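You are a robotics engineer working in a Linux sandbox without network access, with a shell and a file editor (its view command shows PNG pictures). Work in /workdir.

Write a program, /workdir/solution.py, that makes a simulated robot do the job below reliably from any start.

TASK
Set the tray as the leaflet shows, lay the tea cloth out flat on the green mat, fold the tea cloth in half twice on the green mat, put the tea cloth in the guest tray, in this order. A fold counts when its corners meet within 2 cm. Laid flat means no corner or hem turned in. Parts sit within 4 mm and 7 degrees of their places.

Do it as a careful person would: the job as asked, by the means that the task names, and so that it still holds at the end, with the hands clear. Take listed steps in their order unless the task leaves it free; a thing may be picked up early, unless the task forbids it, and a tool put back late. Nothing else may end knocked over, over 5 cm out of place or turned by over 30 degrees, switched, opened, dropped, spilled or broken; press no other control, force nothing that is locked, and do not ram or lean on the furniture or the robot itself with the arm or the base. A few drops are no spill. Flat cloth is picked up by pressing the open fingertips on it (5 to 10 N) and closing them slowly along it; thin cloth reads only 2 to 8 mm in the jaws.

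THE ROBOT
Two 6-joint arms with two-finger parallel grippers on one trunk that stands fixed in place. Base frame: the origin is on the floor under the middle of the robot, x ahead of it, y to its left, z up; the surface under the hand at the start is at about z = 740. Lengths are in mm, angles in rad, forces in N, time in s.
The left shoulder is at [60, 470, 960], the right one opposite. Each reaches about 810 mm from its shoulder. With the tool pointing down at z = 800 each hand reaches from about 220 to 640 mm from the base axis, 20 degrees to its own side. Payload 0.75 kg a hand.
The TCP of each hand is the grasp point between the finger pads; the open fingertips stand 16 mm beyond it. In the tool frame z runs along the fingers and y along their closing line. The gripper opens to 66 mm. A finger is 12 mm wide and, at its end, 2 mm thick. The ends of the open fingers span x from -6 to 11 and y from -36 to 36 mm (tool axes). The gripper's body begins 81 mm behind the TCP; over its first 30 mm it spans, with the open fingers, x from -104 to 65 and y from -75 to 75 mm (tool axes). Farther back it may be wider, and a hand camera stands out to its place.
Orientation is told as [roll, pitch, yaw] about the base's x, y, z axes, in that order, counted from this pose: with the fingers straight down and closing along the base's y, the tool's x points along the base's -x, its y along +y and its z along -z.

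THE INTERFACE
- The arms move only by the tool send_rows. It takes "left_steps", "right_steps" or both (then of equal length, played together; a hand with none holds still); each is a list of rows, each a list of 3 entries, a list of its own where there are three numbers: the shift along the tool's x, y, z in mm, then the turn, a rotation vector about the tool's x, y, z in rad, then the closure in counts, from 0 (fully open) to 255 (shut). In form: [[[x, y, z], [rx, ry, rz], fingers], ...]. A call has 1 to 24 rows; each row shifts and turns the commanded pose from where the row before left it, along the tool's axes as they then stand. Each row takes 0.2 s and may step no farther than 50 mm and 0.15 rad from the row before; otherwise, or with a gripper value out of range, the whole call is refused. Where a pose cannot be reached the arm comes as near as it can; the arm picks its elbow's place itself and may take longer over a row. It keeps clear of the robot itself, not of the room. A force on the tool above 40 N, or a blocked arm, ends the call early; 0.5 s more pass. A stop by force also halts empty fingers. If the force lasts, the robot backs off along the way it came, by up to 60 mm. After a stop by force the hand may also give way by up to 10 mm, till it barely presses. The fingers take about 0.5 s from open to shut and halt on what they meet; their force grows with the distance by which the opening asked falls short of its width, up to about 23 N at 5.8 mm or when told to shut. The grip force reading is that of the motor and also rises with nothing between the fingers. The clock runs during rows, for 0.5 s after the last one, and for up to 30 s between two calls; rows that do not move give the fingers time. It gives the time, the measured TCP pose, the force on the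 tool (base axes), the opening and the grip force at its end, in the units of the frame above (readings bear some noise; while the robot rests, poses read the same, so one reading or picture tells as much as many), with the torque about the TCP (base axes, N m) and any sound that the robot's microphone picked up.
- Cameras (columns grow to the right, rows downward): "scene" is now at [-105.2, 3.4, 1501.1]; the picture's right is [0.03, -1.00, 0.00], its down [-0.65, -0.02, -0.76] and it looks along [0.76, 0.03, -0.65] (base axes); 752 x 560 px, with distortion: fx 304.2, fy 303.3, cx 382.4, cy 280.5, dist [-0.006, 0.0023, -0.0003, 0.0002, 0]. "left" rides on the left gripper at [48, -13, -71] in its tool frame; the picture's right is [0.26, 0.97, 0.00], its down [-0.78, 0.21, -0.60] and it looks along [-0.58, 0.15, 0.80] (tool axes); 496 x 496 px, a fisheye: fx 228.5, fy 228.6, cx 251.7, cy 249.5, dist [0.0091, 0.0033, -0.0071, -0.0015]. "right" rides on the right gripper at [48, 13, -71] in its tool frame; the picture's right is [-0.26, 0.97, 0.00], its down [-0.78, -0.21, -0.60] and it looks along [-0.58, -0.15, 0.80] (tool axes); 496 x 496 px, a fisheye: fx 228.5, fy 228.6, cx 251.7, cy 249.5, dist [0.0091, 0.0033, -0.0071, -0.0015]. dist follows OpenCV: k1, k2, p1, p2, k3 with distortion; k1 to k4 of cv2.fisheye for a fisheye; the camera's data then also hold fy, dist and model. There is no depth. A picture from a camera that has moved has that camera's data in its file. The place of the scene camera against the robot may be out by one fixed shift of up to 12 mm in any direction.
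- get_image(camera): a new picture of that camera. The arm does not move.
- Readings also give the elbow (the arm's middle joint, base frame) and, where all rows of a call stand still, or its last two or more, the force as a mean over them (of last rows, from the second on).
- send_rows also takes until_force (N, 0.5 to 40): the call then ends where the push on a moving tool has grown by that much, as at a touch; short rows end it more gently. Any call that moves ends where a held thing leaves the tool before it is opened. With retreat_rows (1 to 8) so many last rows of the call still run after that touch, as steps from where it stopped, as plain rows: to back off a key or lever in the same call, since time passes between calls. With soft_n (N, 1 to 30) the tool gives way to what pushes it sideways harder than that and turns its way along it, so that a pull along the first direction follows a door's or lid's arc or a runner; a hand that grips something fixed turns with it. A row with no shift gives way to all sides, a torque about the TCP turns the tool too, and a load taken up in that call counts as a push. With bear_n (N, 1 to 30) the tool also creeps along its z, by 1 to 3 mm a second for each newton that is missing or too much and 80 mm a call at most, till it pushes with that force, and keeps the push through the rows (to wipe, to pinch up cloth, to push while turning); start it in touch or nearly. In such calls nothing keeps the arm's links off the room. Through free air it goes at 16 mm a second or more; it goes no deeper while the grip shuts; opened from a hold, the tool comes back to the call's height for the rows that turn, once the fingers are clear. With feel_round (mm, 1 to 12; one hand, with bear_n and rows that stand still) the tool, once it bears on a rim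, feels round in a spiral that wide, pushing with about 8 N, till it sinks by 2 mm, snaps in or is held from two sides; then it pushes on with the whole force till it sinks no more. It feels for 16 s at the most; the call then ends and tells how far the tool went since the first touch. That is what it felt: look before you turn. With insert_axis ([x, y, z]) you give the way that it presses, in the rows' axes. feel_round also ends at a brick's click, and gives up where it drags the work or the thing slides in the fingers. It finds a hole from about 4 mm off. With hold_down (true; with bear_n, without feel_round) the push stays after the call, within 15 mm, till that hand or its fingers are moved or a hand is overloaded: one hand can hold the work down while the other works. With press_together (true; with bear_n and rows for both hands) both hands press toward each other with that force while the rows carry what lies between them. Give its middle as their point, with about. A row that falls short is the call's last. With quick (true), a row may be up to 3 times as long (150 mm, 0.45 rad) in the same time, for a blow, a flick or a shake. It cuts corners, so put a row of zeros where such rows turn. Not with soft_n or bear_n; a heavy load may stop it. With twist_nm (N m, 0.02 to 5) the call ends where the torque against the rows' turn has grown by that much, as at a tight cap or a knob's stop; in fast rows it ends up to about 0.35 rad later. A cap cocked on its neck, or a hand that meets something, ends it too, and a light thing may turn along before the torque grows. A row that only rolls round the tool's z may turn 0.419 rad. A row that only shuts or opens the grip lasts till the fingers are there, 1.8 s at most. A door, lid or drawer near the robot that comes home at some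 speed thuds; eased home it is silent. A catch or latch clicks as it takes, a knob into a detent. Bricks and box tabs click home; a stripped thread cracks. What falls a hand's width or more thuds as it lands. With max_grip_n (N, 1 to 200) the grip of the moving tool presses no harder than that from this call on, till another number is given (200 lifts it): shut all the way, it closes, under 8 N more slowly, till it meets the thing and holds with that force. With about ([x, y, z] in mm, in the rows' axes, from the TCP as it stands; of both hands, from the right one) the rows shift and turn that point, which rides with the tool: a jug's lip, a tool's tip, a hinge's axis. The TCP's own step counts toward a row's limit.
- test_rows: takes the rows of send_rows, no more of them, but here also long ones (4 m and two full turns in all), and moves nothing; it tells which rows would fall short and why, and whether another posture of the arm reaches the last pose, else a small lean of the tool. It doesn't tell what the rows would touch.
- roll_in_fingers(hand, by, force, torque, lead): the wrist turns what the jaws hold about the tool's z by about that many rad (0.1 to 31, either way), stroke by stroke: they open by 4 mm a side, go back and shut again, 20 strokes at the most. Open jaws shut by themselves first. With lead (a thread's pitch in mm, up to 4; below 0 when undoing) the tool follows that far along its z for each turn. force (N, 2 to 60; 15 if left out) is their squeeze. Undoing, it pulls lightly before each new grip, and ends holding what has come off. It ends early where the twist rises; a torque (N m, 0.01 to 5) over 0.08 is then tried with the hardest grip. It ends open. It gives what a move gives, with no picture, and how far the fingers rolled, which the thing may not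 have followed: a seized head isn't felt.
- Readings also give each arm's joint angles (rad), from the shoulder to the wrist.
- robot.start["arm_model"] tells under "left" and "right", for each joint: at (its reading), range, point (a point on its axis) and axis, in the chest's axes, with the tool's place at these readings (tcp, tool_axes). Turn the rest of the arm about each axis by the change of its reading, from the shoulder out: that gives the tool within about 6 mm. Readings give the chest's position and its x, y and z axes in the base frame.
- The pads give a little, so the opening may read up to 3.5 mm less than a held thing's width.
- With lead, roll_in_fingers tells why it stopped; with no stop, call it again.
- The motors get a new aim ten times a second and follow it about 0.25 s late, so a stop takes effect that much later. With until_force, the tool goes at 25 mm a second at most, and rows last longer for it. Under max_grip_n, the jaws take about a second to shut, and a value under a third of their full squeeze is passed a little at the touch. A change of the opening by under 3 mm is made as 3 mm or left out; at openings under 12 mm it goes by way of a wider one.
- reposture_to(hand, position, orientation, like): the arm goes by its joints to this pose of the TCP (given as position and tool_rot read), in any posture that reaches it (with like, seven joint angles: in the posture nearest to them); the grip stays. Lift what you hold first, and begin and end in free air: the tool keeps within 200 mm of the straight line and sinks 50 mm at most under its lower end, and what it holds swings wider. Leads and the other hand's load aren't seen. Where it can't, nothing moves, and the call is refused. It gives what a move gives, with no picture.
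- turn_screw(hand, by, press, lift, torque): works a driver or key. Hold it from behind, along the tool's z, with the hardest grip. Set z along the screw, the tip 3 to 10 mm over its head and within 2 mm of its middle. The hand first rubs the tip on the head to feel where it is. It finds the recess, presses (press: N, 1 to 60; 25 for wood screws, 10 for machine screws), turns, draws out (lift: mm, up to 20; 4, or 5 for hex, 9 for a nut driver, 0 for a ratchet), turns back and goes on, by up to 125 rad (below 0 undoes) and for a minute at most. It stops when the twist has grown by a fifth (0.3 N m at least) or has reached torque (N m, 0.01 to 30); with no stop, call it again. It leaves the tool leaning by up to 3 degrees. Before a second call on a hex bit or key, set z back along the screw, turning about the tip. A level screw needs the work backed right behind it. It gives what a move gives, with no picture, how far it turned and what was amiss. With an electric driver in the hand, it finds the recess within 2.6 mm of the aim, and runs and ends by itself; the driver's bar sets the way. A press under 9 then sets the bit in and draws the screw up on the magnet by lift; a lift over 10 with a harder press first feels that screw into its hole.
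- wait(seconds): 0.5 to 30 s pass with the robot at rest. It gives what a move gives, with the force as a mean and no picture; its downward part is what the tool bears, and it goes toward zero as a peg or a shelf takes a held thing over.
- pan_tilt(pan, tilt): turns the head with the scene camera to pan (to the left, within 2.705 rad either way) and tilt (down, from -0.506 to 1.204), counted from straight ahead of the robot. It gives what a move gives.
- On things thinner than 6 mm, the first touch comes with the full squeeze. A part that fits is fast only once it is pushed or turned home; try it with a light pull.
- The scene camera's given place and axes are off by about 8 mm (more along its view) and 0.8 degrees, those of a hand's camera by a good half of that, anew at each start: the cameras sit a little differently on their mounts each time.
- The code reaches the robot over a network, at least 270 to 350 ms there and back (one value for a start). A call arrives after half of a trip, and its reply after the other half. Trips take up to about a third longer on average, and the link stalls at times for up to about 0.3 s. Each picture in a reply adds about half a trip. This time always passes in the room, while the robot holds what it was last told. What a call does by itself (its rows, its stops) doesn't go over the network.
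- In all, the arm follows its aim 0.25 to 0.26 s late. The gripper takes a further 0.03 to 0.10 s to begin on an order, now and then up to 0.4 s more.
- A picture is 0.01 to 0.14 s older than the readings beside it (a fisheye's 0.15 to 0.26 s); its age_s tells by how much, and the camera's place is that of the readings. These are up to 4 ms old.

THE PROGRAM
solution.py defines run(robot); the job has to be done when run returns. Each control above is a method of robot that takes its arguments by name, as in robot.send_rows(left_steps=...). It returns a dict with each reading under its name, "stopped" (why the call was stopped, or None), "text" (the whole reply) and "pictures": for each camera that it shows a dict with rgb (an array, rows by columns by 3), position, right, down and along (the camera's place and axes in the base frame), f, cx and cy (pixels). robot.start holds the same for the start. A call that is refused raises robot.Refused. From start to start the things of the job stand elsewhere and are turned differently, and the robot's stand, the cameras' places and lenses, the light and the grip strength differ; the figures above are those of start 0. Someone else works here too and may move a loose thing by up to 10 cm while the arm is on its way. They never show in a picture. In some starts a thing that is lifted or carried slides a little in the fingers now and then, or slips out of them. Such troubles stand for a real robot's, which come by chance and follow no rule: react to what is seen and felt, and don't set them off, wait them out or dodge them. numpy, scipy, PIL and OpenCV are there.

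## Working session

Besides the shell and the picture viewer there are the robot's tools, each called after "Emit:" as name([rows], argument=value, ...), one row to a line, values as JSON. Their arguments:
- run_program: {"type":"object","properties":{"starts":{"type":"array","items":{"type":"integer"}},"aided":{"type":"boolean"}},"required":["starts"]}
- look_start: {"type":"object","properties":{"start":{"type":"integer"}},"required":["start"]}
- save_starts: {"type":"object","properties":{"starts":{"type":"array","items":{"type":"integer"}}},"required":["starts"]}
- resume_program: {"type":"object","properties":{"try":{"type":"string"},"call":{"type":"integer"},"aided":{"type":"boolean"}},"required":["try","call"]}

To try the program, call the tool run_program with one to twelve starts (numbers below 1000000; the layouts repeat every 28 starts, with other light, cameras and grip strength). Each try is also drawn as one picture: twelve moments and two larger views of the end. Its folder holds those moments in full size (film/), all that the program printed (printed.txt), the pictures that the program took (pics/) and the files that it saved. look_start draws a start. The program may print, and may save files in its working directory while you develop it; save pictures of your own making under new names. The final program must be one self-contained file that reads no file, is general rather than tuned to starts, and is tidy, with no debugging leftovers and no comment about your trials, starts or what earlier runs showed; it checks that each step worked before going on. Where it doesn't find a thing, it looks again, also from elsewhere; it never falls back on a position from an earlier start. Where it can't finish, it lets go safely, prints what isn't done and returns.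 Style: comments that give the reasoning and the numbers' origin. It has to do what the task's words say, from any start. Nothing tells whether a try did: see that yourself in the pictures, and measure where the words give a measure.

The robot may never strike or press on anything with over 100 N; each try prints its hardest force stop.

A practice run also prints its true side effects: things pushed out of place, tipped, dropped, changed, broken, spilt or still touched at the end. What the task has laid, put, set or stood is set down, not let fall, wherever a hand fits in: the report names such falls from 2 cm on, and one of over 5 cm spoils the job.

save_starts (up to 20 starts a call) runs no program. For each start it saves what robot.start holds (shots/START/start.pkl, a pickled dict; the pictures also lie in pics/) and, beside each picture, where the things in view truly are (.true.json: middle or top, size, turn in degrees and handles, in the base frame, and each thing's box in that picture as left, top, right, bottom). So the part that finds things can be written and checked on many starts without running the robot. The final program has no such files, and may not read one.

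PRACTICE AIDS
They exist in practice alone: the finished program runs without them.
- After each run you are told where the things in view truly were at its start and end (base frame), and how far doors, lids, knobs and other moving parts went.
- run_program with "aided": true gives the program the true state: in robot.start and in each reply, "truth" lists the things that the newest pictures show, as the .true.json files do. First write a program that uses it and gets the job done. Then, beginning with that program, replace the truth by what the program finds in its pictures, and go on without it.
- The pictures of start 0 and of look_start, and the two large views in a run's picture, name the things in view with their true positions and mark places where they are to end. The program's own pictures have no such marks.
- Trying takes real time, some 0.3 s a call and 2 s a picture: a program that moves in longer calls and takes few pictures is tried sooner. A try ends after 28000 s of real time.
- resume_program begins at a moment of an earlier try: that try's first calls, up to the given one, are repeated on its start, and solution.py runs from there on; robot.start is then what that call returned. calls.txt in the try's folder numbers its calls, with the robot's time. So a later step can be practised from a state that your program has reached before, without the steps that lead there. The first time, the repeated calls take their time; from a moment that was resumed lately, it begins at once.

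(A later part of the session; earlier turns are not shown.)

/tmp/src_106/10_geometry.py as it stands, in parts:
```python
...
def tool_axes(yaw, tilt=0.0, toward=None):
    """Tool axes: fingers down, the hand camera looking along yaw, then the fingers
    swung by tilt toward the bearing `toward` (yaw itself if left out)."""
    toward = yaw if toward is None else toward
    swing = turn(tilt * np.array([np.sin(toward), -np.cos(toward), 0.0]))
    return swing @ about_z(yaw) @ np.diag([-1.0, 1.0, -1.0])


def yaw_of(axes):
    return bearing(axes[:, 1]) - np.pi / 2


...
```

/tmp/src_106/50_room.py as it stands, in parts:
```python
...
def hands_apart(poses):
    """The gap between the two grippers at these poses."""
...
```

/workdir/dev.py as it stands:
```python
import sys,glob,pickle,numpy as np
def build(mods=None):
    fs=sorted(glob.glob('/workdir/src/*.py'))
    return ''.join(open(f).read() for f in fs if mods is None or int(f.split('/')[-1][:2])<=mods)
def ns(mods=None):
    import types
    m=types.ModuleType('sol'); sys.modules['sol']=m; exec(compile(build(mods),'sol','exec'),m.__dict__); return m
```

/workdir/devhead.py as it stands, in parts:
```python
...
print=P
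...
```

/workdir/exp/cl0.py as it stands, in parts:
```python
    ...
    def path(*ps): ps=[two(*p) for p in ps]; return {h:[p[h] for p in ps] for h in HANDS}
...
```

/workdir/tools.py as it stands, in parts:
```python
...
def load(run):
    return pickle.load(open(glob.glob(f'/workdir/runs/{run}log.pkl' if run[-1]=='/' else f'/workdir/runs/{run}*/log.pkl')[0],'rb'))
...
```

```bash
cd /workdir; cat src/70_seeing_cloth.py; cat dry.py
```

```text
# -------------------------------------------------------- seeing the cloth

CLOTH = 300.0                       # the side of the square tea cloth
STRIPES = np.array([1, 3, 5]) / 6   # where its white stripes meet two of its hems


def cloth_mask(plan):
    """The blue parts and the stripes and sheen between them."""
    blue = opened(is_blue(plan.image), 3)
    beside = cv2.distanceTransform(np.uint8(~blue), cv2.DIST_L2, 3) < 7 / plan.scale
    return opened(closed(closed(blue, int(11 / plan.scale) | 1) | (beside & is_pale(plan.image, -0.17)), int(9 / plan.scale) | 1), 3)


class Corner:
    """A tip of an outline: where it is, its angle, and which way the cloth lies from it."""

    def __init__(self, outline, index):
        self.index, self.point = index, outline[index]
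        arms = [outline[(index + s * np.arange(4, 17)) % len(outline)] for s in (-1, 1)]
        self.back, self.ahead = (unit(arm[-5:].mean(0) - arm[:5].mean(0)) for arm in arms)
        self.angle = (bearing(self.back) - bearing(self.ahead)) % (2 * np.pi)
        self.inward = heading(bearing(self.ahead) + self.angle / 2)
        # Blur rounds a tip off, and a turned-in tip is missing altogether: the gap between
        # the outline and the point where its two edges would meet tells which.
        a, b = (arm.mean(0) for arm in arms)
        along = np.linalg.lstsq(np.stack([self.back, -self.ahead], 1), b - a, rcond=None)[0][0]
        self.tip = a + along * self.back
        self.blunt = norm(outline - self.tip).min()
        if self.blunt > 6:
            self.tip = self.point


class Shape:
    """The cloth's outline on a level plane, counter-clockwise in steps of 2 mm."""
    STEP = 2.0

    def __init__(self, view, outline, z):
        self.view, self.z = view, z
        if cv2.contourArea(np.float32(outline), oriented=True) < 0:
            outline = outline[::-1]
        outline = sum(np.roll(outline, k, 0) for k in range(-2, 3)) / 5
        ring = np.concatenate([outline, outline[:1]])
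        run = np.r_[0, np.cumsum(norm(np.diff(ring, axis=0)))]
        self.outline = np.stack([np.interp(np.arange(0, run[-1], self.STEP), run, c) for c in ring.T], 1)
        self.area = area(self.outline)
        self.place, self.size = box_of(self.outline)
        back, ahead = (np.roll(self.outline, k, 0) - self.outline for k in (11, -11))
        angle = (bearing(back) - bearing(ahead)) % (2 * np.pi)
        sharpest = angle <= np.min([np.roll(angle, k) for k in range(-10, 11)], 0)
        self.corners = [Corner(self.outline, i) for i in np.flatnonzero(sharpest & (angle < 2.45))]
        for corner in self.corners:
            self._judge(corner)

    @classmethod
    def seen(cls, view, centre, size, z=TABLE + 2, scale=1.0, least_area=6000):
        plan = Plan(view, centre, size, z, scale)
        found = plan.blobs(cloth_mask(plan), least_area)
        return cls(view, found[0], z) if found else None

    def depth(self, points):
        """How far inside the outline points lie; negative outside."""
        ring = np.float32(self.outline)
        points = np.asarray(points, float)
        found = [cv2.pointPolygonTest(ring, tuple(p), True) for p in points.reshape(-1, 2)]
        return np.reshape(found, points.shape[:-1])

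    def edge(self, first, second):
        """The outline from one corner on to another."""
        count = (second.index - first.index) % len(self.outline)
        return np.roll(self.outline, -first.index, 0)[:count + 1]

    def _stripes(self, corner, way):
        """How far from a corner white stripes meet the outline, going on (1) or back (-1)."""
        steps = np.arange(9, 50)
        rim = self.outline[(corner.index + way * steps) % len(self.outline)]
        along = unit(np.roll(self.outline, -4, 0) - np.roll(self.outline, 4, 0))
        inward = left_of(along[(corner.index + way * steps) % len(self.outline)])
        red = np.mean([self.view.colours(at(rim + depth * inward, self.z))[:, 0] for depth in (10, 13, 16)], 0)
        # A stripe gives back about three times the red of the blue ground; sheen up to 1.5 times.
        peaks = (red > 1.6 * np.percentile(red, 40)) & (red >= np.roll(red, 1)) & (red >= np.roll(red, -1))
        return norm(rim[peaks] - corner.tip)

    def _judge(self, corner):
        """At a real corner a stripe meets one of the two hems a sixth of the side away, and none
        meets the other. striped says which (1 ahead, -1 back); it is 0 at the end of a fold."""
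        corner.striped = 0
        if 0.9 < corner.angle < 2.0:
            ahead, back = self._stripes(corner, 1), self._stripes(corner, -1)
            for way, these, others in ((1, ahead, back), (-1, back, ahead)):
                if len(these) and (abs(these - STRIPES[0] * CLOTH) < 13).all() and not (others < 75).any():
                    corner.striped = way

    def hem(self, first, second):
        """Whether the outline from one corner to the next could be one whole hem."""
        length = self.STEP * (len(self.edge(first, second)) - 1)
        return 0.8 * CLOTH < length < 1.1 * CLOTH and norm(first.tip - second.tip) > 0.85 * length

    def nearest(self, point, within=np.inf):
        """The corner nearest to a point; None if there is none so near."""
        near = [corner for corner in self.corners if norm(corner.tip - point) < within]
        return min(near, key=lambda corner: norm(corner.tip - point), default=None)

    def outmost(self, way, point, within):
        """The outline's farthest point along `way` among those near point."""
        near = self.outline[norm(self.outline - point) < within]
        if not len(near):
            raise Trouble("the tea cloth is not where it should be")
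        return near[np.argmax(near @ way)]

    def inside(self, point, way, depth):
        """The spot on the line through point along `way` where it has entered the cloth by depth."""
        line = point + np.arange(-40.0, 60.0)[:, None] * way
        return line[np.argmax(self.depth(line) > 0)] + depth * way

    def chords(self, across):
        """Cuts through the outline along `across`, clear of its two sides: their ends, (n, 2, 2)."""
        s, t = self.outline @ across, self.outline @ left_of(across)
        stations = np.linspace(t.min() + 30, t.max() - 30, 12)
        ends = np.array([[s[near].min(), s[near].max()] for near in abs(t - stations[:, None]) < self.STEP])
        return ends[..., None] * across + stations[:, None, None] * left_of(across)

    def square(self):
        """The four corners, counter-clockwise from the near right, if the cloth lies open with
        no more than ripples in it; else None."""
        corners = [self.nearest(point, 60) for point in rectangle(self.place, self.size)]
        if all(corners) and self.area > 0.75 * CLOTH ** 2 and all(
                first.angle < 2.0 and self.hem(first, second) for first, second in zip(corners, corners[1:] + corners)):
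            return corners
        return None


def square_place(tips):
    """The place (x, y, yaw) of the square that fits four tips best."""
    centre, model = tips.mean(0), rectangle(np.zeros(3), (1, 1))
    return np.r_[centre, np.arctan2((left_of(model) * (tips - centre)).sum(), (model * (tips - centre)).sum())]
"dry run: fake robot that goes where it is told"
from t21 import *
import time, sys
BASKETS=eval(open('exp/common2.py').read().split('BASKETS=')[1].split('\n')[0])
import json
def layout(n):
    f=glob.glob(f'shots/{n}/**/*scene.true.json',recursive=True)[0]; T=json.load(open(f)); T=T if isinstance(T,list) else T.get('things',T)
    return {t['name']:t for t in T}
def make(n,base=('085_start14/',113)):
    a,room=arms_at(*base); T=layout(n); m=np.array(T['green mat']['top'][:2],float)
    a.calibration.value=dict(a.calibration.value); a.calibration.value['mat']=np.r_[m,0.]; tr=np.r_[m+[-5,-330],0.]; a.calibration.value['tray']=tr
    room=S.Room(); room.put('tray',tr,S.TRAY_SIZE,S.TRAY_TOP)
    room.put('mug',np.r_[S.world(tr,[103,-50]),0],(60,60),860.,30.); room.put('bowl',np.r_[S.world(tr,[103,50]),0],(60,60),780.,30.)
    room.put('leaflet',(690+90,m[1],0),(180,432),1010.)
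    if 'bamboo basket' in T:
        b=T['bamboo basket']; room.put('basket',np.r_[b['centre'][:2] if 'centre' in b else b['middle'][:2],np.radians(b.get('turn_deg',b.get('turn',-90))+90)],(185,205),770.,25.)
    a.calls=0; a.rows=0
    def send(aims,**o):
        a.calls+=1; a.rows+=len(list(aims.values())[0])
        for h,s in aims.items():
            a.aim[h],a.closure[h]=s[-1]; q=a.aim[h]; a.q[h]=q+S.sag(h,q); a.opening[h]=(4. if f is tray else 2.3) if a.closure[h]==255 else 66*(1-a.closure[h]/255); a.force[h]=np.array([0,0,8.])
        return False
    a._send=send; a.look=lambda cam:None
    return S.Cloth(a,room)
class Fake(S.Shape):
    def _judge(s,c): c.striped=0
def fake(place,size): return Fake(None,np.linspace(S.rectangle(place,size),np.roll(S.rectangle(place,size),-1,0),80,endpoint=False).transpose(1,0,2).reshape(-1,2),742.)
def see(place,size): S.Shape.seen=classmethod(lambda *x,**k:fake(place,size))
if __name__=='__main__':
  for kv in sys.argv[2:]: exec(kv,S.__dict__)
  for n in (eval(sys.argv[1]) if len(sys.argv)>1 else range(28)):
    J=make(n); a=J.arms; low,high=J.free_width(); o=[]; goal=J.strip_place()
    place=np.array([max(335.,J.mat[0]-165)+68,np.clip(45.0,*sorted([min(low+162,(low+high)/2),max(high-162,(low+high)/2)])),0.])
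    def f1(): flat=np.r_[J.mat[0],(low+high)/2,0]; see(flat,(300,300)); lg=J.let_go; J.let_go=lambda h:(o.append([np.round(a.pose(k)[1][:2,2],2).tolist() for k in S.HANDS]),lg(h)); J.see_tips=lambda v,e,w:e; J.first_fold(fake(flat,(300,300))); f2()
    def f2():
        see(goal+[0,6,0],(138,300)); J.see_foot=lambda g:g+[12,0,0]; so=J.slip_off
        J.slip_off=lambda h:(o.append([np.round(a.pose(k)[1][:2,2],2).tolist() for k in h]),so(h)); J.second_fold(goal); J.slip_off=so
    def tray():
        pk=np.array([max(460.,J.mat[0]-25)-70,goal[1]-20,0.]); box=J.compartment(); g=np.r_[S.world(box,[max(S.local(box,pk[:2])[0],228),0]),box[2]]; J.slide_packet(pk,g); a.park(); see(g,(155,155)); a.park(); so=J.slip_off
        J.slip_off=lambda h:(o.append([np.round(a.pose(k)[1][:2,2],2).tolist() for k in h]),so(h)); J.into_tray(g); a.park(); J.slide_packet(box+[10,10,.1],box)
    for f in (f1,tray):
        try: a.closure=dict.fromkeys(S.HANDS,0); a.park(); f(); a.park()
        except S.Trouble as t:
            import traceback; o.append((str(t),[f.name+':%d'%f.lineno for f in traceback.extract_tb(t.__traceback__)[2:]])); J=make(n); a=J.arms
    print(n,J.mat[:2],int(high-low),goal[1],o,flush=True)
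```

```bash
cd /workdir; sed -n 1,45p src/82_spreading.py; cat go.sh mk.py; cat t50.py
```

```text
class Spreading(ClothHands):
    """Gets the cloth out of its basket and flat on the mat. Each round looks at how it lies
    and does the one thing that helps most."""
    nudged = False

    def spread(self, held=()):
        """Returns the flat cloth's outline. held are spots at which it was last held."""
        tried, strokes, lack = [], 0, np.inf
        for _ in range(36):
            shape = self.survey()
            corners = shape.square()
            on_basket = (self.room.beside("basket", shape.outline) < 8).mean()
            try:
                if on_basket < 0.3 and self.make_room(shape):
                    continue
                if corners:
                    before, lack = lack, self.lack_of(shape, corners)
                    # Strokes take out ripples. If they no longer help, only ripples may be left.
                    strokes += 1 if lack < 0.8 * before else 2
                    if lack > 1 and strokes < 10 and self.smooth(shape, corners):
                        continue
                    if lack < 1.6:
                        return shape
                strokes, lack = 0, np.inf
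                pair = None if on_basket > 0.3 else self.best_pair(shape, tried, held, hems_only=on_basket > 0.03)
                if pair:
                    held = self.hang_and_lay(*pair)
                elif on_basket > 0.85:
                    self.out_of_basket(shape, tried)
                else:
                    self.draw_out(shape, tried, on_basket > 0.03)
            except Trouble as trouble:
                self.recover(trouble)
        raise Trouble("the tea cloth would not lie flat")

    def recover(self, trouble):
        """After a slip or a stop: set down what is still held, and free the hands."""
        print("trying again:", trouble)
        poses = {hand: self.arms.pose(hand) for hand in HANDS if self.arms.holds(hand)}
        if len(poses) == 2 or any(point[2] > TABLE + 60 for point, _ in poses.values()):
            with suppress(Trouble):
                self.set_down(poses)
        with suppress(Trouble):
#!/bin/bash
# go.sh exp.py 'PARAMS' snaps...
f=$1; p=$2; shift 2; (echo "$p"; cat $f) > /tmp/cur.py; python3 mk.py /tmp/cur.py "$@"
"mk.py exp.py [run_dir:call ...]: dev build; snapshots are keyed by the robot's time and left position"
import sys,pickle,base64,glob; from dev import build
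s=build()+open('devhead.py').read(); B={}
for a in sys.argv[2:]:
    d,c=a.split(':'); c=int(c); sn=pickle.load(open(f'runs/{d}/snap.pkl','rb'))
    B[a]=(c,pickle.loads(sn[c])[0]['q']['left'].tolist(),base64.b64encode(sn[c]))
s+='BLOBS=%r\n'%B
s+=open(sys.argv[1]).read(); compile(s,'s','exec'); open('solution.py','w').write(s)
from dry import *
import dry; dry.f=1; dry.tray=2
import itertools
def trial(n,**kw):
    S.__dict__.update(kw); J=make(n); a=J.arms; low,high=J.free_width(); flat=np.r_[J.mat[0],(low+high)/2,0]; see(flat,(300,300)); J.see_tips=lambda v,e,w:e
    if 'Y' in kw and kw['Y']: J.strip_place=lambda:np.array([S.TURNED_X,kw['Y'],-np.pi/2])
    log=[]; mv=a.move
    def move(paths,*x,**k):
        if getattr(J,'paths',None) is paths: log.append([(S.hands_apart([l,r]),l[1][:2,2],r[1][:2,2]) for l,r in zip(paths['left'],paths['right'])])
        return mv(paths,*x,**k)
    a.move=move; a.closure=dict.fromkeys(S.HANDS,0); a.park(); e=''
    try: J.first_fold(fake(flat,(300,300)))
    except S.Trouble as t: e=str(t)
    f=lambda s:'%d L%.2f,%.2f R%.2f,%.2f'%(s[0],*s[1],*s[2])
    print(n,kw,'| turn',[int(s[0]) for s in log[1]] if len(log)>1 else '','|',' | '.join(f(log[2][i]) for i in (0,3,6,-1)) if len(log)>2 else '',e,flush=True)
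if __name__=='__main__':
  for h,l,t in ((0.6,-0.15,0.45),(0.6,0,0.45),(0.8,0,0.3),(0.8,0,0.45),(0.6,-0.1,0.6),(0.8,0.1,0.6),(1.0,0.2,0.3)):
    trial(14,HANG_LEAN=h,LAID_LEAN=l,CREASE_TILT=t)
```

```bash
cd /workdir; grep -h -E "laid|raised|under|shut|foot|down|packet|TEXT|pinched|longer|left'" runs/105_start14/out.txt | cut -c1-260; for s in 36 44 45 49 50; do echo == $s; grep -h -E "^\[[0-9]+\] (laid|raised|foot|down|TEXT|packet)" runs/106_start$s/out.txt | cut -c1-230 | head -12; done
```

```text
[102] pinched [2.3, 2.4] [[332.0, 103.0, 741.0], [335.0, -195.0, 741.0], [574.0, -195.0, 744.0], [566.0, 104.0, 743.0]]
[105] {'left': np.float64(-6.8901958828444805), 'right': np.float64(3.148681001193694)}
[112] laid tips [[343, -41, 746], [609, -44, 751]] w [2.3, 2.3] C [[326, -169, 741], [624, -158, 746], [635, -150, 741], [335, -175, 741]] [298, 301, 11, 14] 769.00
[120] raised tips [[363, -89, 852], [289, -640, 988]] w [2.3, 32.3] C [[313, -150, 747], [611, -155, 745], [622, -146, 741], [323, -151, 743]] [298, 299, 10, 14] 861.00
[125] under tips [[365, -90, 854], [346, -137, 759]] w [2.3, 66.0] C [[313, -149, 749], [611, -154, 745], [622, -146, 741], [323, -150, 744]] [298, 299, 10, 14] 864.00
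[130] shut tips [[365, -90, 855], [348, -137, 760]] w [2.3, 2.5] C [[309, -140, 753], [607, -156, 744], [617, -148, 741], [322, -135, 743]] [298, 295, 14, 13] 864.00
[139] foot goal [ 450.  -100.    -1.6] seen [ 452.4 -112.3   -1.7] -1.71 true [[284, -176, 896], [431, -187, 746], [445, -178, 741], [269, -167, 889]] [147, 176, 17, 17]
[143] down tips [[428, -50, 752], [413, -150, 752]] w [2.3, 2.5] C [[412, -175, 770], [426, -189, 747], [441, -179, 741], [403, -164, 770]] [20, 41, 14, 18] 774.00
[152] packet [ 385.3 -108.3   -0.1] (array([151.5, 157. ]), 0.9612886069944219) in tray [210.7 -52.3] [373.7 107.6]
[152] > slide_packet
[161] SURVEY slide_packet t 404 area 0.24 box 165 156 0.27 768.00 [[485, -40, 748], [496, -60, 746], [485, -45, 741], [482, -48, 748]] [23, 4, 9, 19, 5, 18]
[161] packet [ 423.  -109.     1.5] (array([165.3, 156.7]), 0.9609578760306067) in tray [209.7 -90.4] [367.7  74.3]
[175] down tips [[289, 640, 983], [411, -460, 766]] w [60.0, 3.4] C [[449, -331, 753], [468, -348, 750], [452, -332, 747], [449, -339, 753]] [25, 8, 8, 23] 799.00
== 36
[118] laid tips [[344, -43, 747], [607, -38, 765]] w [2.7, 2.7] C [[332, -179, 748], [630, -163, 741], [633, -148, 741], [332, -160, 741]] [298, 301, 19, 15] 785.00
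[128] raised tips [[369, -89, 848], [290, -641, 984]] w [2.7, 31.8] C [[325, -184, 758], [624, -157, 741], [626, -142, 741], [325, -160, 743]] [300, 301, 24, 15] 857.00
[145] foot goal [ 450.  -100.    -1.6] seen [ 462.4 -113.3   -1.7] -1.73 true [[283, -172, 915], [414, -200, 741], [454, -175, 741], [272, -169, 885]] [134, 182, 11, 47]
[149] down tips [[442, -42, 753], [422, -152, 753]] w [2.7, 2.4] C [[435, -173, 782], [414, -200, 741], [454, -176, 741], [414, -174, 765]] [34, 40, 21, 47] 783.00
[158] packet [ 403.3 -115.    -0. ] (array([168.7, 165.3]), 1.0456210811958364) in tray [197.7 -73.3] [365.1  95.4]
[166] packet [ 421.5 -115.1    1.5] (array([163.4, 175.1]), 1.0881769807101487) in tray [188.3 -90.9] [363.5  79.2]
[178] down tips [[288, 638, 986], [414, -457, 765]] w [60.6, 7.5] C [[481, -301, 747], [508, -380, 747], [487, -340, 747], [485, -341, 752]] [84, 2, 40, 46] 788.00
[185] packet None (array([162.5, 189.7]), 1.0920722740668596) in tray [-120.8  -96.7] [70.3 68.8]
== 44
[119] laid tips [[343, -36, 750], [607, -31, 756]] w [2.3, 2.3] C [[329, -170, 741], [625, -149, 744], [629, -136, 741], [328, -147, 741]] [297, 301, 23, 14] 774.00
[129] raised tips [[365, -85, 847], [289, -640, 985]] w [1.9, 32.3] C [[321, -169, 750], [619, -143, 744], [622, -129, 741], [323, -146, 741]] [299, 300, 23, 14] 855.00
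[146] foot goal [450.  -90.4  -1.6] seen [ 453.  -107.    -1.7] -1.74 true [[283, -163, 893], [438, -178, 745], [449, -164, 741], [278, -161, 895]] [156, 171, 5, 18]
[150] down tips [[431, -40, 753], [412, -146, 753]] w [2.3, 2.7] C [[410, -170, 766], [433, -178, 745], [444, -166, 741], [411, -167, 769]] [24, 33, 3, 16] 771.00
[159] packet [387.3 -96.2  -0.1] (array([162.7, 157.5]), 1.043347058330678) in tray [123.6 -52.1] [287.1 108.9]
[167] packet [423.6 -82.9   1.6] (array([166., 165.]), 1.0144789565381995) in tray [136.8 -92.4] [301.8  73.8]
[180] packet [429.8 -79.9   1.5] (array([163.3, 164.1]), 1.0132668301360317) in tray [136.9 -93.3] [302.7  68.8]
[187] packet [419.1 -77.9   1.6] (array([163., 165.]), 1.0192456349086336) in tray [141.8 -86.3] [306.7  76.8]
[200] packet [419.6 -78.    1.5] (array([162.8, 164.9]), 1.0226996428395043) in tray [139.8 -84.3] [305.7  77.8]
[214] down tips [[290, 640, 983], [413, -363, 764]] w [32.3, 3.0] C [[468, -223, 747], [485, -249, 749], [470, -233, 747], [482, -264, 758]] [31, 33, 43, 22] 784.00
[221] packet None (array([158.5, 179.6]), 1.077340117137548) in tray [-101.2  -83.6] [75.8 77.7]
== 45
[166] laid tips [[345, -49, 750], [607, -41, 756]] w [2.1, 2.3] C [[319, -159, 741], [330, -166, 751], [616, -161, 757], [614, -140, 751]] [13, 21, 296, 286] 777.00
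[176] raised tips [[369, -98, 851], [289, -639, 983]] w [2.1, 32.3] C [[316, -169, 744], [325, -163, 757], [613, -157, 757], [609, -137, 751]] [11, 20, 295, 288] 862.00
[193] foot goal [ 450.  -100.    -1.6] seen [ 463.8 -113.3   -1.7] -1.68 true [[285, -177, 884], [283, -164, 887], [443, -184, 757], [441, -163, 751]] [13, 21, 157, 161]
[197] down tips [[441, -48, 755], [427, -155, 753]] w [2.1, 2.3] C [[415, -173, 771], [428, -171, 760], [439, -180, 760], [443, -168, 751]] [13, 13, 28, 14] 775.00
[206] packet [ 399.3 -106.9   -0. ] (array([159.4, 157.6]), 0.9932291837544323) in tray [164.7 -68.6] [322.7  95.1]
[214] packet [ 418.  -110.     1.5] (array([159.8, 163.1]), 0.9747011554639399) in tray [157.8 -83. ] [321.7  76.1]
[228] down tips [[288, 640, 982], [413, -410, 765]] w [59.2, 7.8] C [[492, -298, 760], [476, -278, 748], [490, -296, 757], [480, -296, 751]] [26, 10, 12, 23] 783.00
[235] packet [ 420.7 -360.6    1.5] (array([154.1, 166.3]), 0.9514148638003609) in tray [-97.2 -90. ] [70.6 71.7]
== 49
[158] laid tips [[343, -50, 750], [604, -42, 751]] w [2.1, 2.4] C [[327, -181, 741], [629, -163, 742], [631, -150, 741], [329, -163, 741]] [302, 302, 18, 13] 772.00
[168] raised tips [[364, -99, 851], [287, -639, 989]] w [1.9, 32.3] C [[316, -169, 749], [618, -159, 742], [619, -146, 741], [322, -163, 743]] [302, 298, 8, 13] 859.00
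[185] foot goal [ 450.  -100.    -1.6] seen [ 465.5 -119.2   -1.8] -1.80 true [[285, -170, 887], [451, -187, 742], [461, -171, 742], [277, -169, 883]] [168, 184, 8, 18]
[189] down tips [[449, -50, 755], [424, -155, 751]] w [2.2, 2.4] C [[418, -177, 762], [452, -186, 745], [462, -171, 742], [413, -174, 762]] [35, 49, 7, 17] 775.00
[198] packet [ 405.5 -104.3   -0.1] (array([141.4, 157.7]), 0.914108235367328) in tray [212.6 -67.5] [377.3  86.6]
[206] packet [ 426.9 -107.3    1.6] (array([166. , 148.1]), 0.9272605305231952) in tray [220.2 -94.9] [368.2  72.4]
[220] packet [ 422.6 -109.7    1.6] (array([164. , 149.4]), 0.9284733449302847) in tray [216.2 -89.2] [365.6  75.1]
[232] down tips [[290, 640, 985], [413, -459, 766]] w [31.7, 3.0] C [[469, -341, 749], [469, -337, 747], [452, -328, 749], [462, -348, 770]] [4, 22, 10, 19] 784.00
[239] packet [ 418.  -420.8    1.8] (array([153.1, 160.3]), 0.9503273263670298) in tray [-107.6  -88.3] [66.5 83.6]
[248] packet [ 414.4 -413.8    1.7] (array([155.4, 154.7]), 0.9336314365791157) in tray [-98.6 -86.6] [68.6 83.6]
== 50
[105] TEXT right hand out of reach, approached as far as the arm can: row 6 (row 6: the arm would meet the other arm; short by 4.0 mm and 0.017 rad)
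[279] TEXT right hand out of reach, approached as far as the arm can: row 6 (row 6: the arm would meet the other arm; short by 6.0 mm and 0.017 rad)
```

```bash
cd /workdir; grep -H "meet the other" runs/106_start*/out.txt | cut -c1-200 | head -40; cat > /tmp/q.py <<'E'
from tools import *
import dev,glob,re
S=dev.ns()
import numpy as np
np.set_printoptions(precision=2,suppress=True,linewidth=200)
for d in sorted(glob.glob('runs/106_start*')):
    try: L=load(d[5:]+'/')
    except Exception as e: continue
    for i,(n,k,r) in enumerate(L):
        if n=='send_rows' and 'meet the other' in r['text']:
            ps=[]
            for h in S.HANDS:
                R=S.Rotation.from_euler('xyz',r[h+'_tool_rot']).as_matrix()@S.tool_axes(0.)
                ps.append((np.array(r[h+'_position'])+R@S.TIP,R))
            print(d[5:],i,len(k.get('left_steps') or k.get('right_steps')),re.findall(r'row (\d+):',r['text']),'gap %d'%S.hands_apart(ps),[(p.round().tolist(),R[:2,2].round(2).tolist(),round(float(S.yaw_of(R)),2)) for p,R in ps])
E
python3 /tmp/q.py; python3 - <<'E'
import sys; sys.path.insert(0,'/workdir')
import os; os.chdir('/workdir')
from tools import *
L=load('106_start50/'); print(L[105][2]['text'][:1500])
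E
```

```text
runs/106_start29/out.txt:[107] TEXT right hand out of reach, approached as far as the arm can: row 1 (row 1: the arm would meet the other arm; short by 4.0 mm and 0.017 rad)
runs/106_start29/out.txt:[108] TEXT right hand out of reach, approached as far as the arm can: row 1 (row 1: the arm would meet the other arm; short by 4.0 mm and 0.017 rad)
runs/106_start29/out.txt:[110] TEXT left hand out of reach, approached as far as the arm can: row 1 (row 1: the arm would meet the other arm; short by 19.0 mm and 0.017 rad)
runs/106_start30/out.txt:[179] TEXT left hand out of reach, approached as far as the arm can: row 11 (row 11: the arm would meet the other arm; short by 24.0 mm and 0.0 rad)
runs/106_start30/out.txt:[182] TEXT right hand out of reach, approached as far as the arm can: row 1 (row 1: the arm would meet the other arm; short by 19.0 mm and 0.017 rad)
runs/106_start30/out.txt:[184] TEXT left hand out of reach, approached as far as the arm can: row 7 (row 7: the arm would meet the other arm; short by 3.0 mm and 0.0 rad)
runs/106_start30/out.txt:[192] TEXT left hand out of reach, approached as far as the arm can: row 11 (row 11: the arm would meet the other arm; short by 26.0 mm and 0.0 rad)
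runs/106_start30/out.txt:[203] TEXT left hand out of reach, approached as far as the arm can: row 10 (row 10: the arm would meet the other arm; short by 14.0 mm and 0.0 rad)
runs/106_start30/out.txt:[205] TEXT right hand out of reach, approached as far as the arm can: row 2 (row 2: the arm would meet the other arm; short by 8.0 mm and 0.0 rad)
runs/106_start30/out.txt:[210] TEXT left hand out of reach, approached as far as the arm can: row 10 (row 10: the arm would meet the other arm; short by 4.0 mm and 0.0 rad)
runs/106_start30/out.txt:[219] TEXT right hand out of reach, approached as far as the arm can: row 3 (row 3: the arm would meet the other arm; short by 16.0 mm and 0.0 rad)
runs/106_start30/out.txt:[221] TEXT right hand out of reach, approached as far as the arm can: row 1 (row 1: the arm would meet the other arm; short by 5.0 mm and 0.0 rad)
runs/106_start30/out.txt:[222] TEXT left hand out of reach, approached as far as the arm can: row 1 (row 1: the arm would meet the other arm; short by 8.0 mm and 0.017 rad)
runs/106_start30/out.txt:[222] TEXT right hand out of reach, approached as far as the arm can: row 1 (row 1: the arm would meet the other arm; short by 11.0 mm and 0.017 rad)
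runs/106_start30/out.txt:[224] TEXT right hand out of reach, approached as far as the arm can: row 1 (row 1: the arm would meet the other arm; short by 20.0 mm and 0.035 rad)
runs/106_start37/out.txt:[107] TEXT left hand out of reach, approached as far as the arm can: row 8 (row 8: the arm would meet the other arm; short by 4.0 mm and 0.017 rad)
runs/106_start37/out.txt:[109] TEXT left hand out of reach, approached as far as the arm can: row 11 (row 11: the arm would meet the other arm; short by 5.0 mm and 0.017 rad)
runs/106_start37/out.txt:[227] TEXT right hand out of reach, approached as far as the arm can: row 6 (row 6: the arm would meet the other arm; short by 4.0 mm and 0.017 rad)
runs/106_start50/out.txt:[105] TEXT right hand out of reach, approached as far as the arm can: row 6 (row 6: the arm would meet the other arm; short by 4.0 mm and 0.017 rad)
runs/106_start50/out.txt:[279] TEXT right hand out of reach, approached as far as the arm can: row 6 (row 6: the arm would meet the other arm; short by 6.0 mm and 0.017 rad)
runs/106_start54/out.txt:[184] TEXT right hand out of reach, approached as far as the arm can: row 9 (row 9: the arm would meet the other arm; short by 5.0 mm and 0.017 rad)
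106_start29 107 20 ['1'] gap 42 [([366.0, -211.0, 911.0], [0.39, -0.65], -0.3), ([603.0, -217.0, 920.0], [0.4, -0.5], -3.54)]
106_start29 108 23 ['1'] gap 36 [([364.0, -207.0, 898.0], [0.38, -0.63], -0.29), ([603.0, -215.0, 915.0], [0.39, -0.49], -3.54)]
106_start29 110 7 ['1'] gap 36 [([362.0, -207.0, 900.0], [0.38, -0.64], -0.28), ([603.0, -214.0, 918.0], [0.4, -0.49], -3.54)]
106_start30 179 13 ['11'] gap 22 [([540.0, 171.0, 823.0], [0.48, 0.39], 0.66), ([330.0, 106.0, 796.0], [0.48, 0.22], 0.6)]
106_start30 182 13 ['1'] gap 23 [([511.0, 153.0, 883.0], [0.48, 0.4], 0.66), ([308.0, 94.0, 851.0], [0.49, 0.21], 0.59)]
106_start30 184 7 ['7'] gap 25 [([488.0, 132.0, 947.0], [0.48, 0.38], 0.66), ([284.0, 78.0, 920.0], [0.49, 0.22], 0.59)]
106_start30 192 13 ['11'] gap 25 [([539.0, 172.0, 828.0], [0.49, 0.39], 0.66), ([331.0, 112.0, 798.0], [0.49, 0.21], 0.6)]
106_start30 203 13 ['10'] gap 0 [([537.0, 182.0, 844.0], [0.48, 0.39], 0.66), ([339.0, 89.0, 826.0], [0.49, 0.21], 0.59)]
106_start30 205 4 ['2'] gap 1 [([540.0, 180.0, 853.0], [0.48, 0.39], 0.66), ([340.0, 93.0, 832.0], [0.49, 0.21], 0.58)]
106_start30 210 13 ['10'] gap 2 [([532.0, 178.0, 836.0], [0.49, 0.39], 0.65), ([327.0, 94.0, 828.0], [0.48, 0.21], 0.6)]
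106_start30 219 14 ['3'] gap 54 [([529.0, 132.0, 883.0], [0.49, 0.38], 0.63), ([310.0, 107.0, 862.0], [0.51, 0.24], 0.58)]
106_start30 221 7 ['1'] gap 53 [([530.0, 128.0, 900.0], [0.5, 0.36], 0.62), ([309.0, 109.0, 876.0], [0.5, 0.25], 0.58)]
106_start30 222 13 ['1', '1'] gap 52 [([529.0, 128.0, 900.0], [0.49, 0.36], 0.62), ([309.0, 110.0, 877.0], [0.5, 0.25], 0.58)]
106_start30 224 7 ['1'] gap 52 [([531.0, 127.0, 918.0], [0.51, 0.34], 0.62), ([308.0, 109.0, 877.0], [0.5, 0.25], 0.58)]
106_start37 107 14 ['8'] gap 35 [([344.0, -143.0, 908.0], [0.23, -0.54], -0.49), ([599.0, -201.0, 923.0], [0.42, -0.47], -3.63)]
106_start37 109 22 ['11'] gap 54 [([343.0, -217.0, 890.0], [0.43, -0.61], -0.35), ([609.0, -197.0, 898.0], [0.5, -0.52], -3.45)]
106_start37 227 18 ['6'] gap 55 [([343.0, -208.0, 880.0], [0.43, -0.56], -0.3), ([611.0, -189.0, 897.0], [0.51, -0.51], -3.44)]
106_start50 105 18 ['6'] gap 52 [([346.0, -189.0, 870.0], [0.35, -0.53], -0.25), ([609.0, -200.0, 887.0], [0.44, -0.49], -3.49)]
106_start50 279 18 ['6'] gap 51 [([347.0, -189.0, 869.0], [0.36, -0.53], -0.24), ([609.0, -200.0, 887.0], [0.43, -0.5], -3.48)]
106_start54 184 19 ['9'] gap 52 [([342.0, -198.0, 874.0], [0.37, -0.53], -0.22), ([601.0, -203.0, 876.0], [0.43, -0.53], -3.43)]
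time: 247.6
left_position: [343.1, -180.7, 884.0]
left_tool_rot: [-0.562, -0.428, 0.003]
left_contact_force: [1.3, -4.9, -2.1]
left_ft_torque: [-0.08, -0.02, -0.02]
left_grip_width: 2.2
left_grasp_force: 24.9
left_joint angles: [1.199, 1.012, 0.0, 0.661, -0.19, 0.796, 1.162]
left_elbow: [164.0, 203.8, 1069.2]
right_position: [598.6, -191.7, 897.2]
right_tool_rot: [0.476, 0.571, 3.067]
right_contact_force: [5.0, 4.4, 0.3]
right_ft_torque: [-0.09, 0.05, -0.08]
right_grip_width: 2.2
right_grasp_force: 24.4
right_joint angles: [0.696, 1.026, 0.0, 0.602, -0.728, 1.503, -2.18]
right_elbow: [280.2, -285.3, 1064.0]
right hand out of reach, approached as far as the arm can: row 6 (row 6: the arm would meet the other arm; short by 4.0 mm and 0.017 rad)
left joints allow a turn about the tool's z of: [0.0, -1.745]
right joints allow a turn about the tool's z of: [5.236, -0.873]
chest position: [0.0, -0.0, 959.9]
chest axes: [[1.0, 0.0, 0.0], [0.0, 1.0, 0.0], [0.0, 0.0, 1.0]]
head pan, tilt: [-0.002, 0.85]
```

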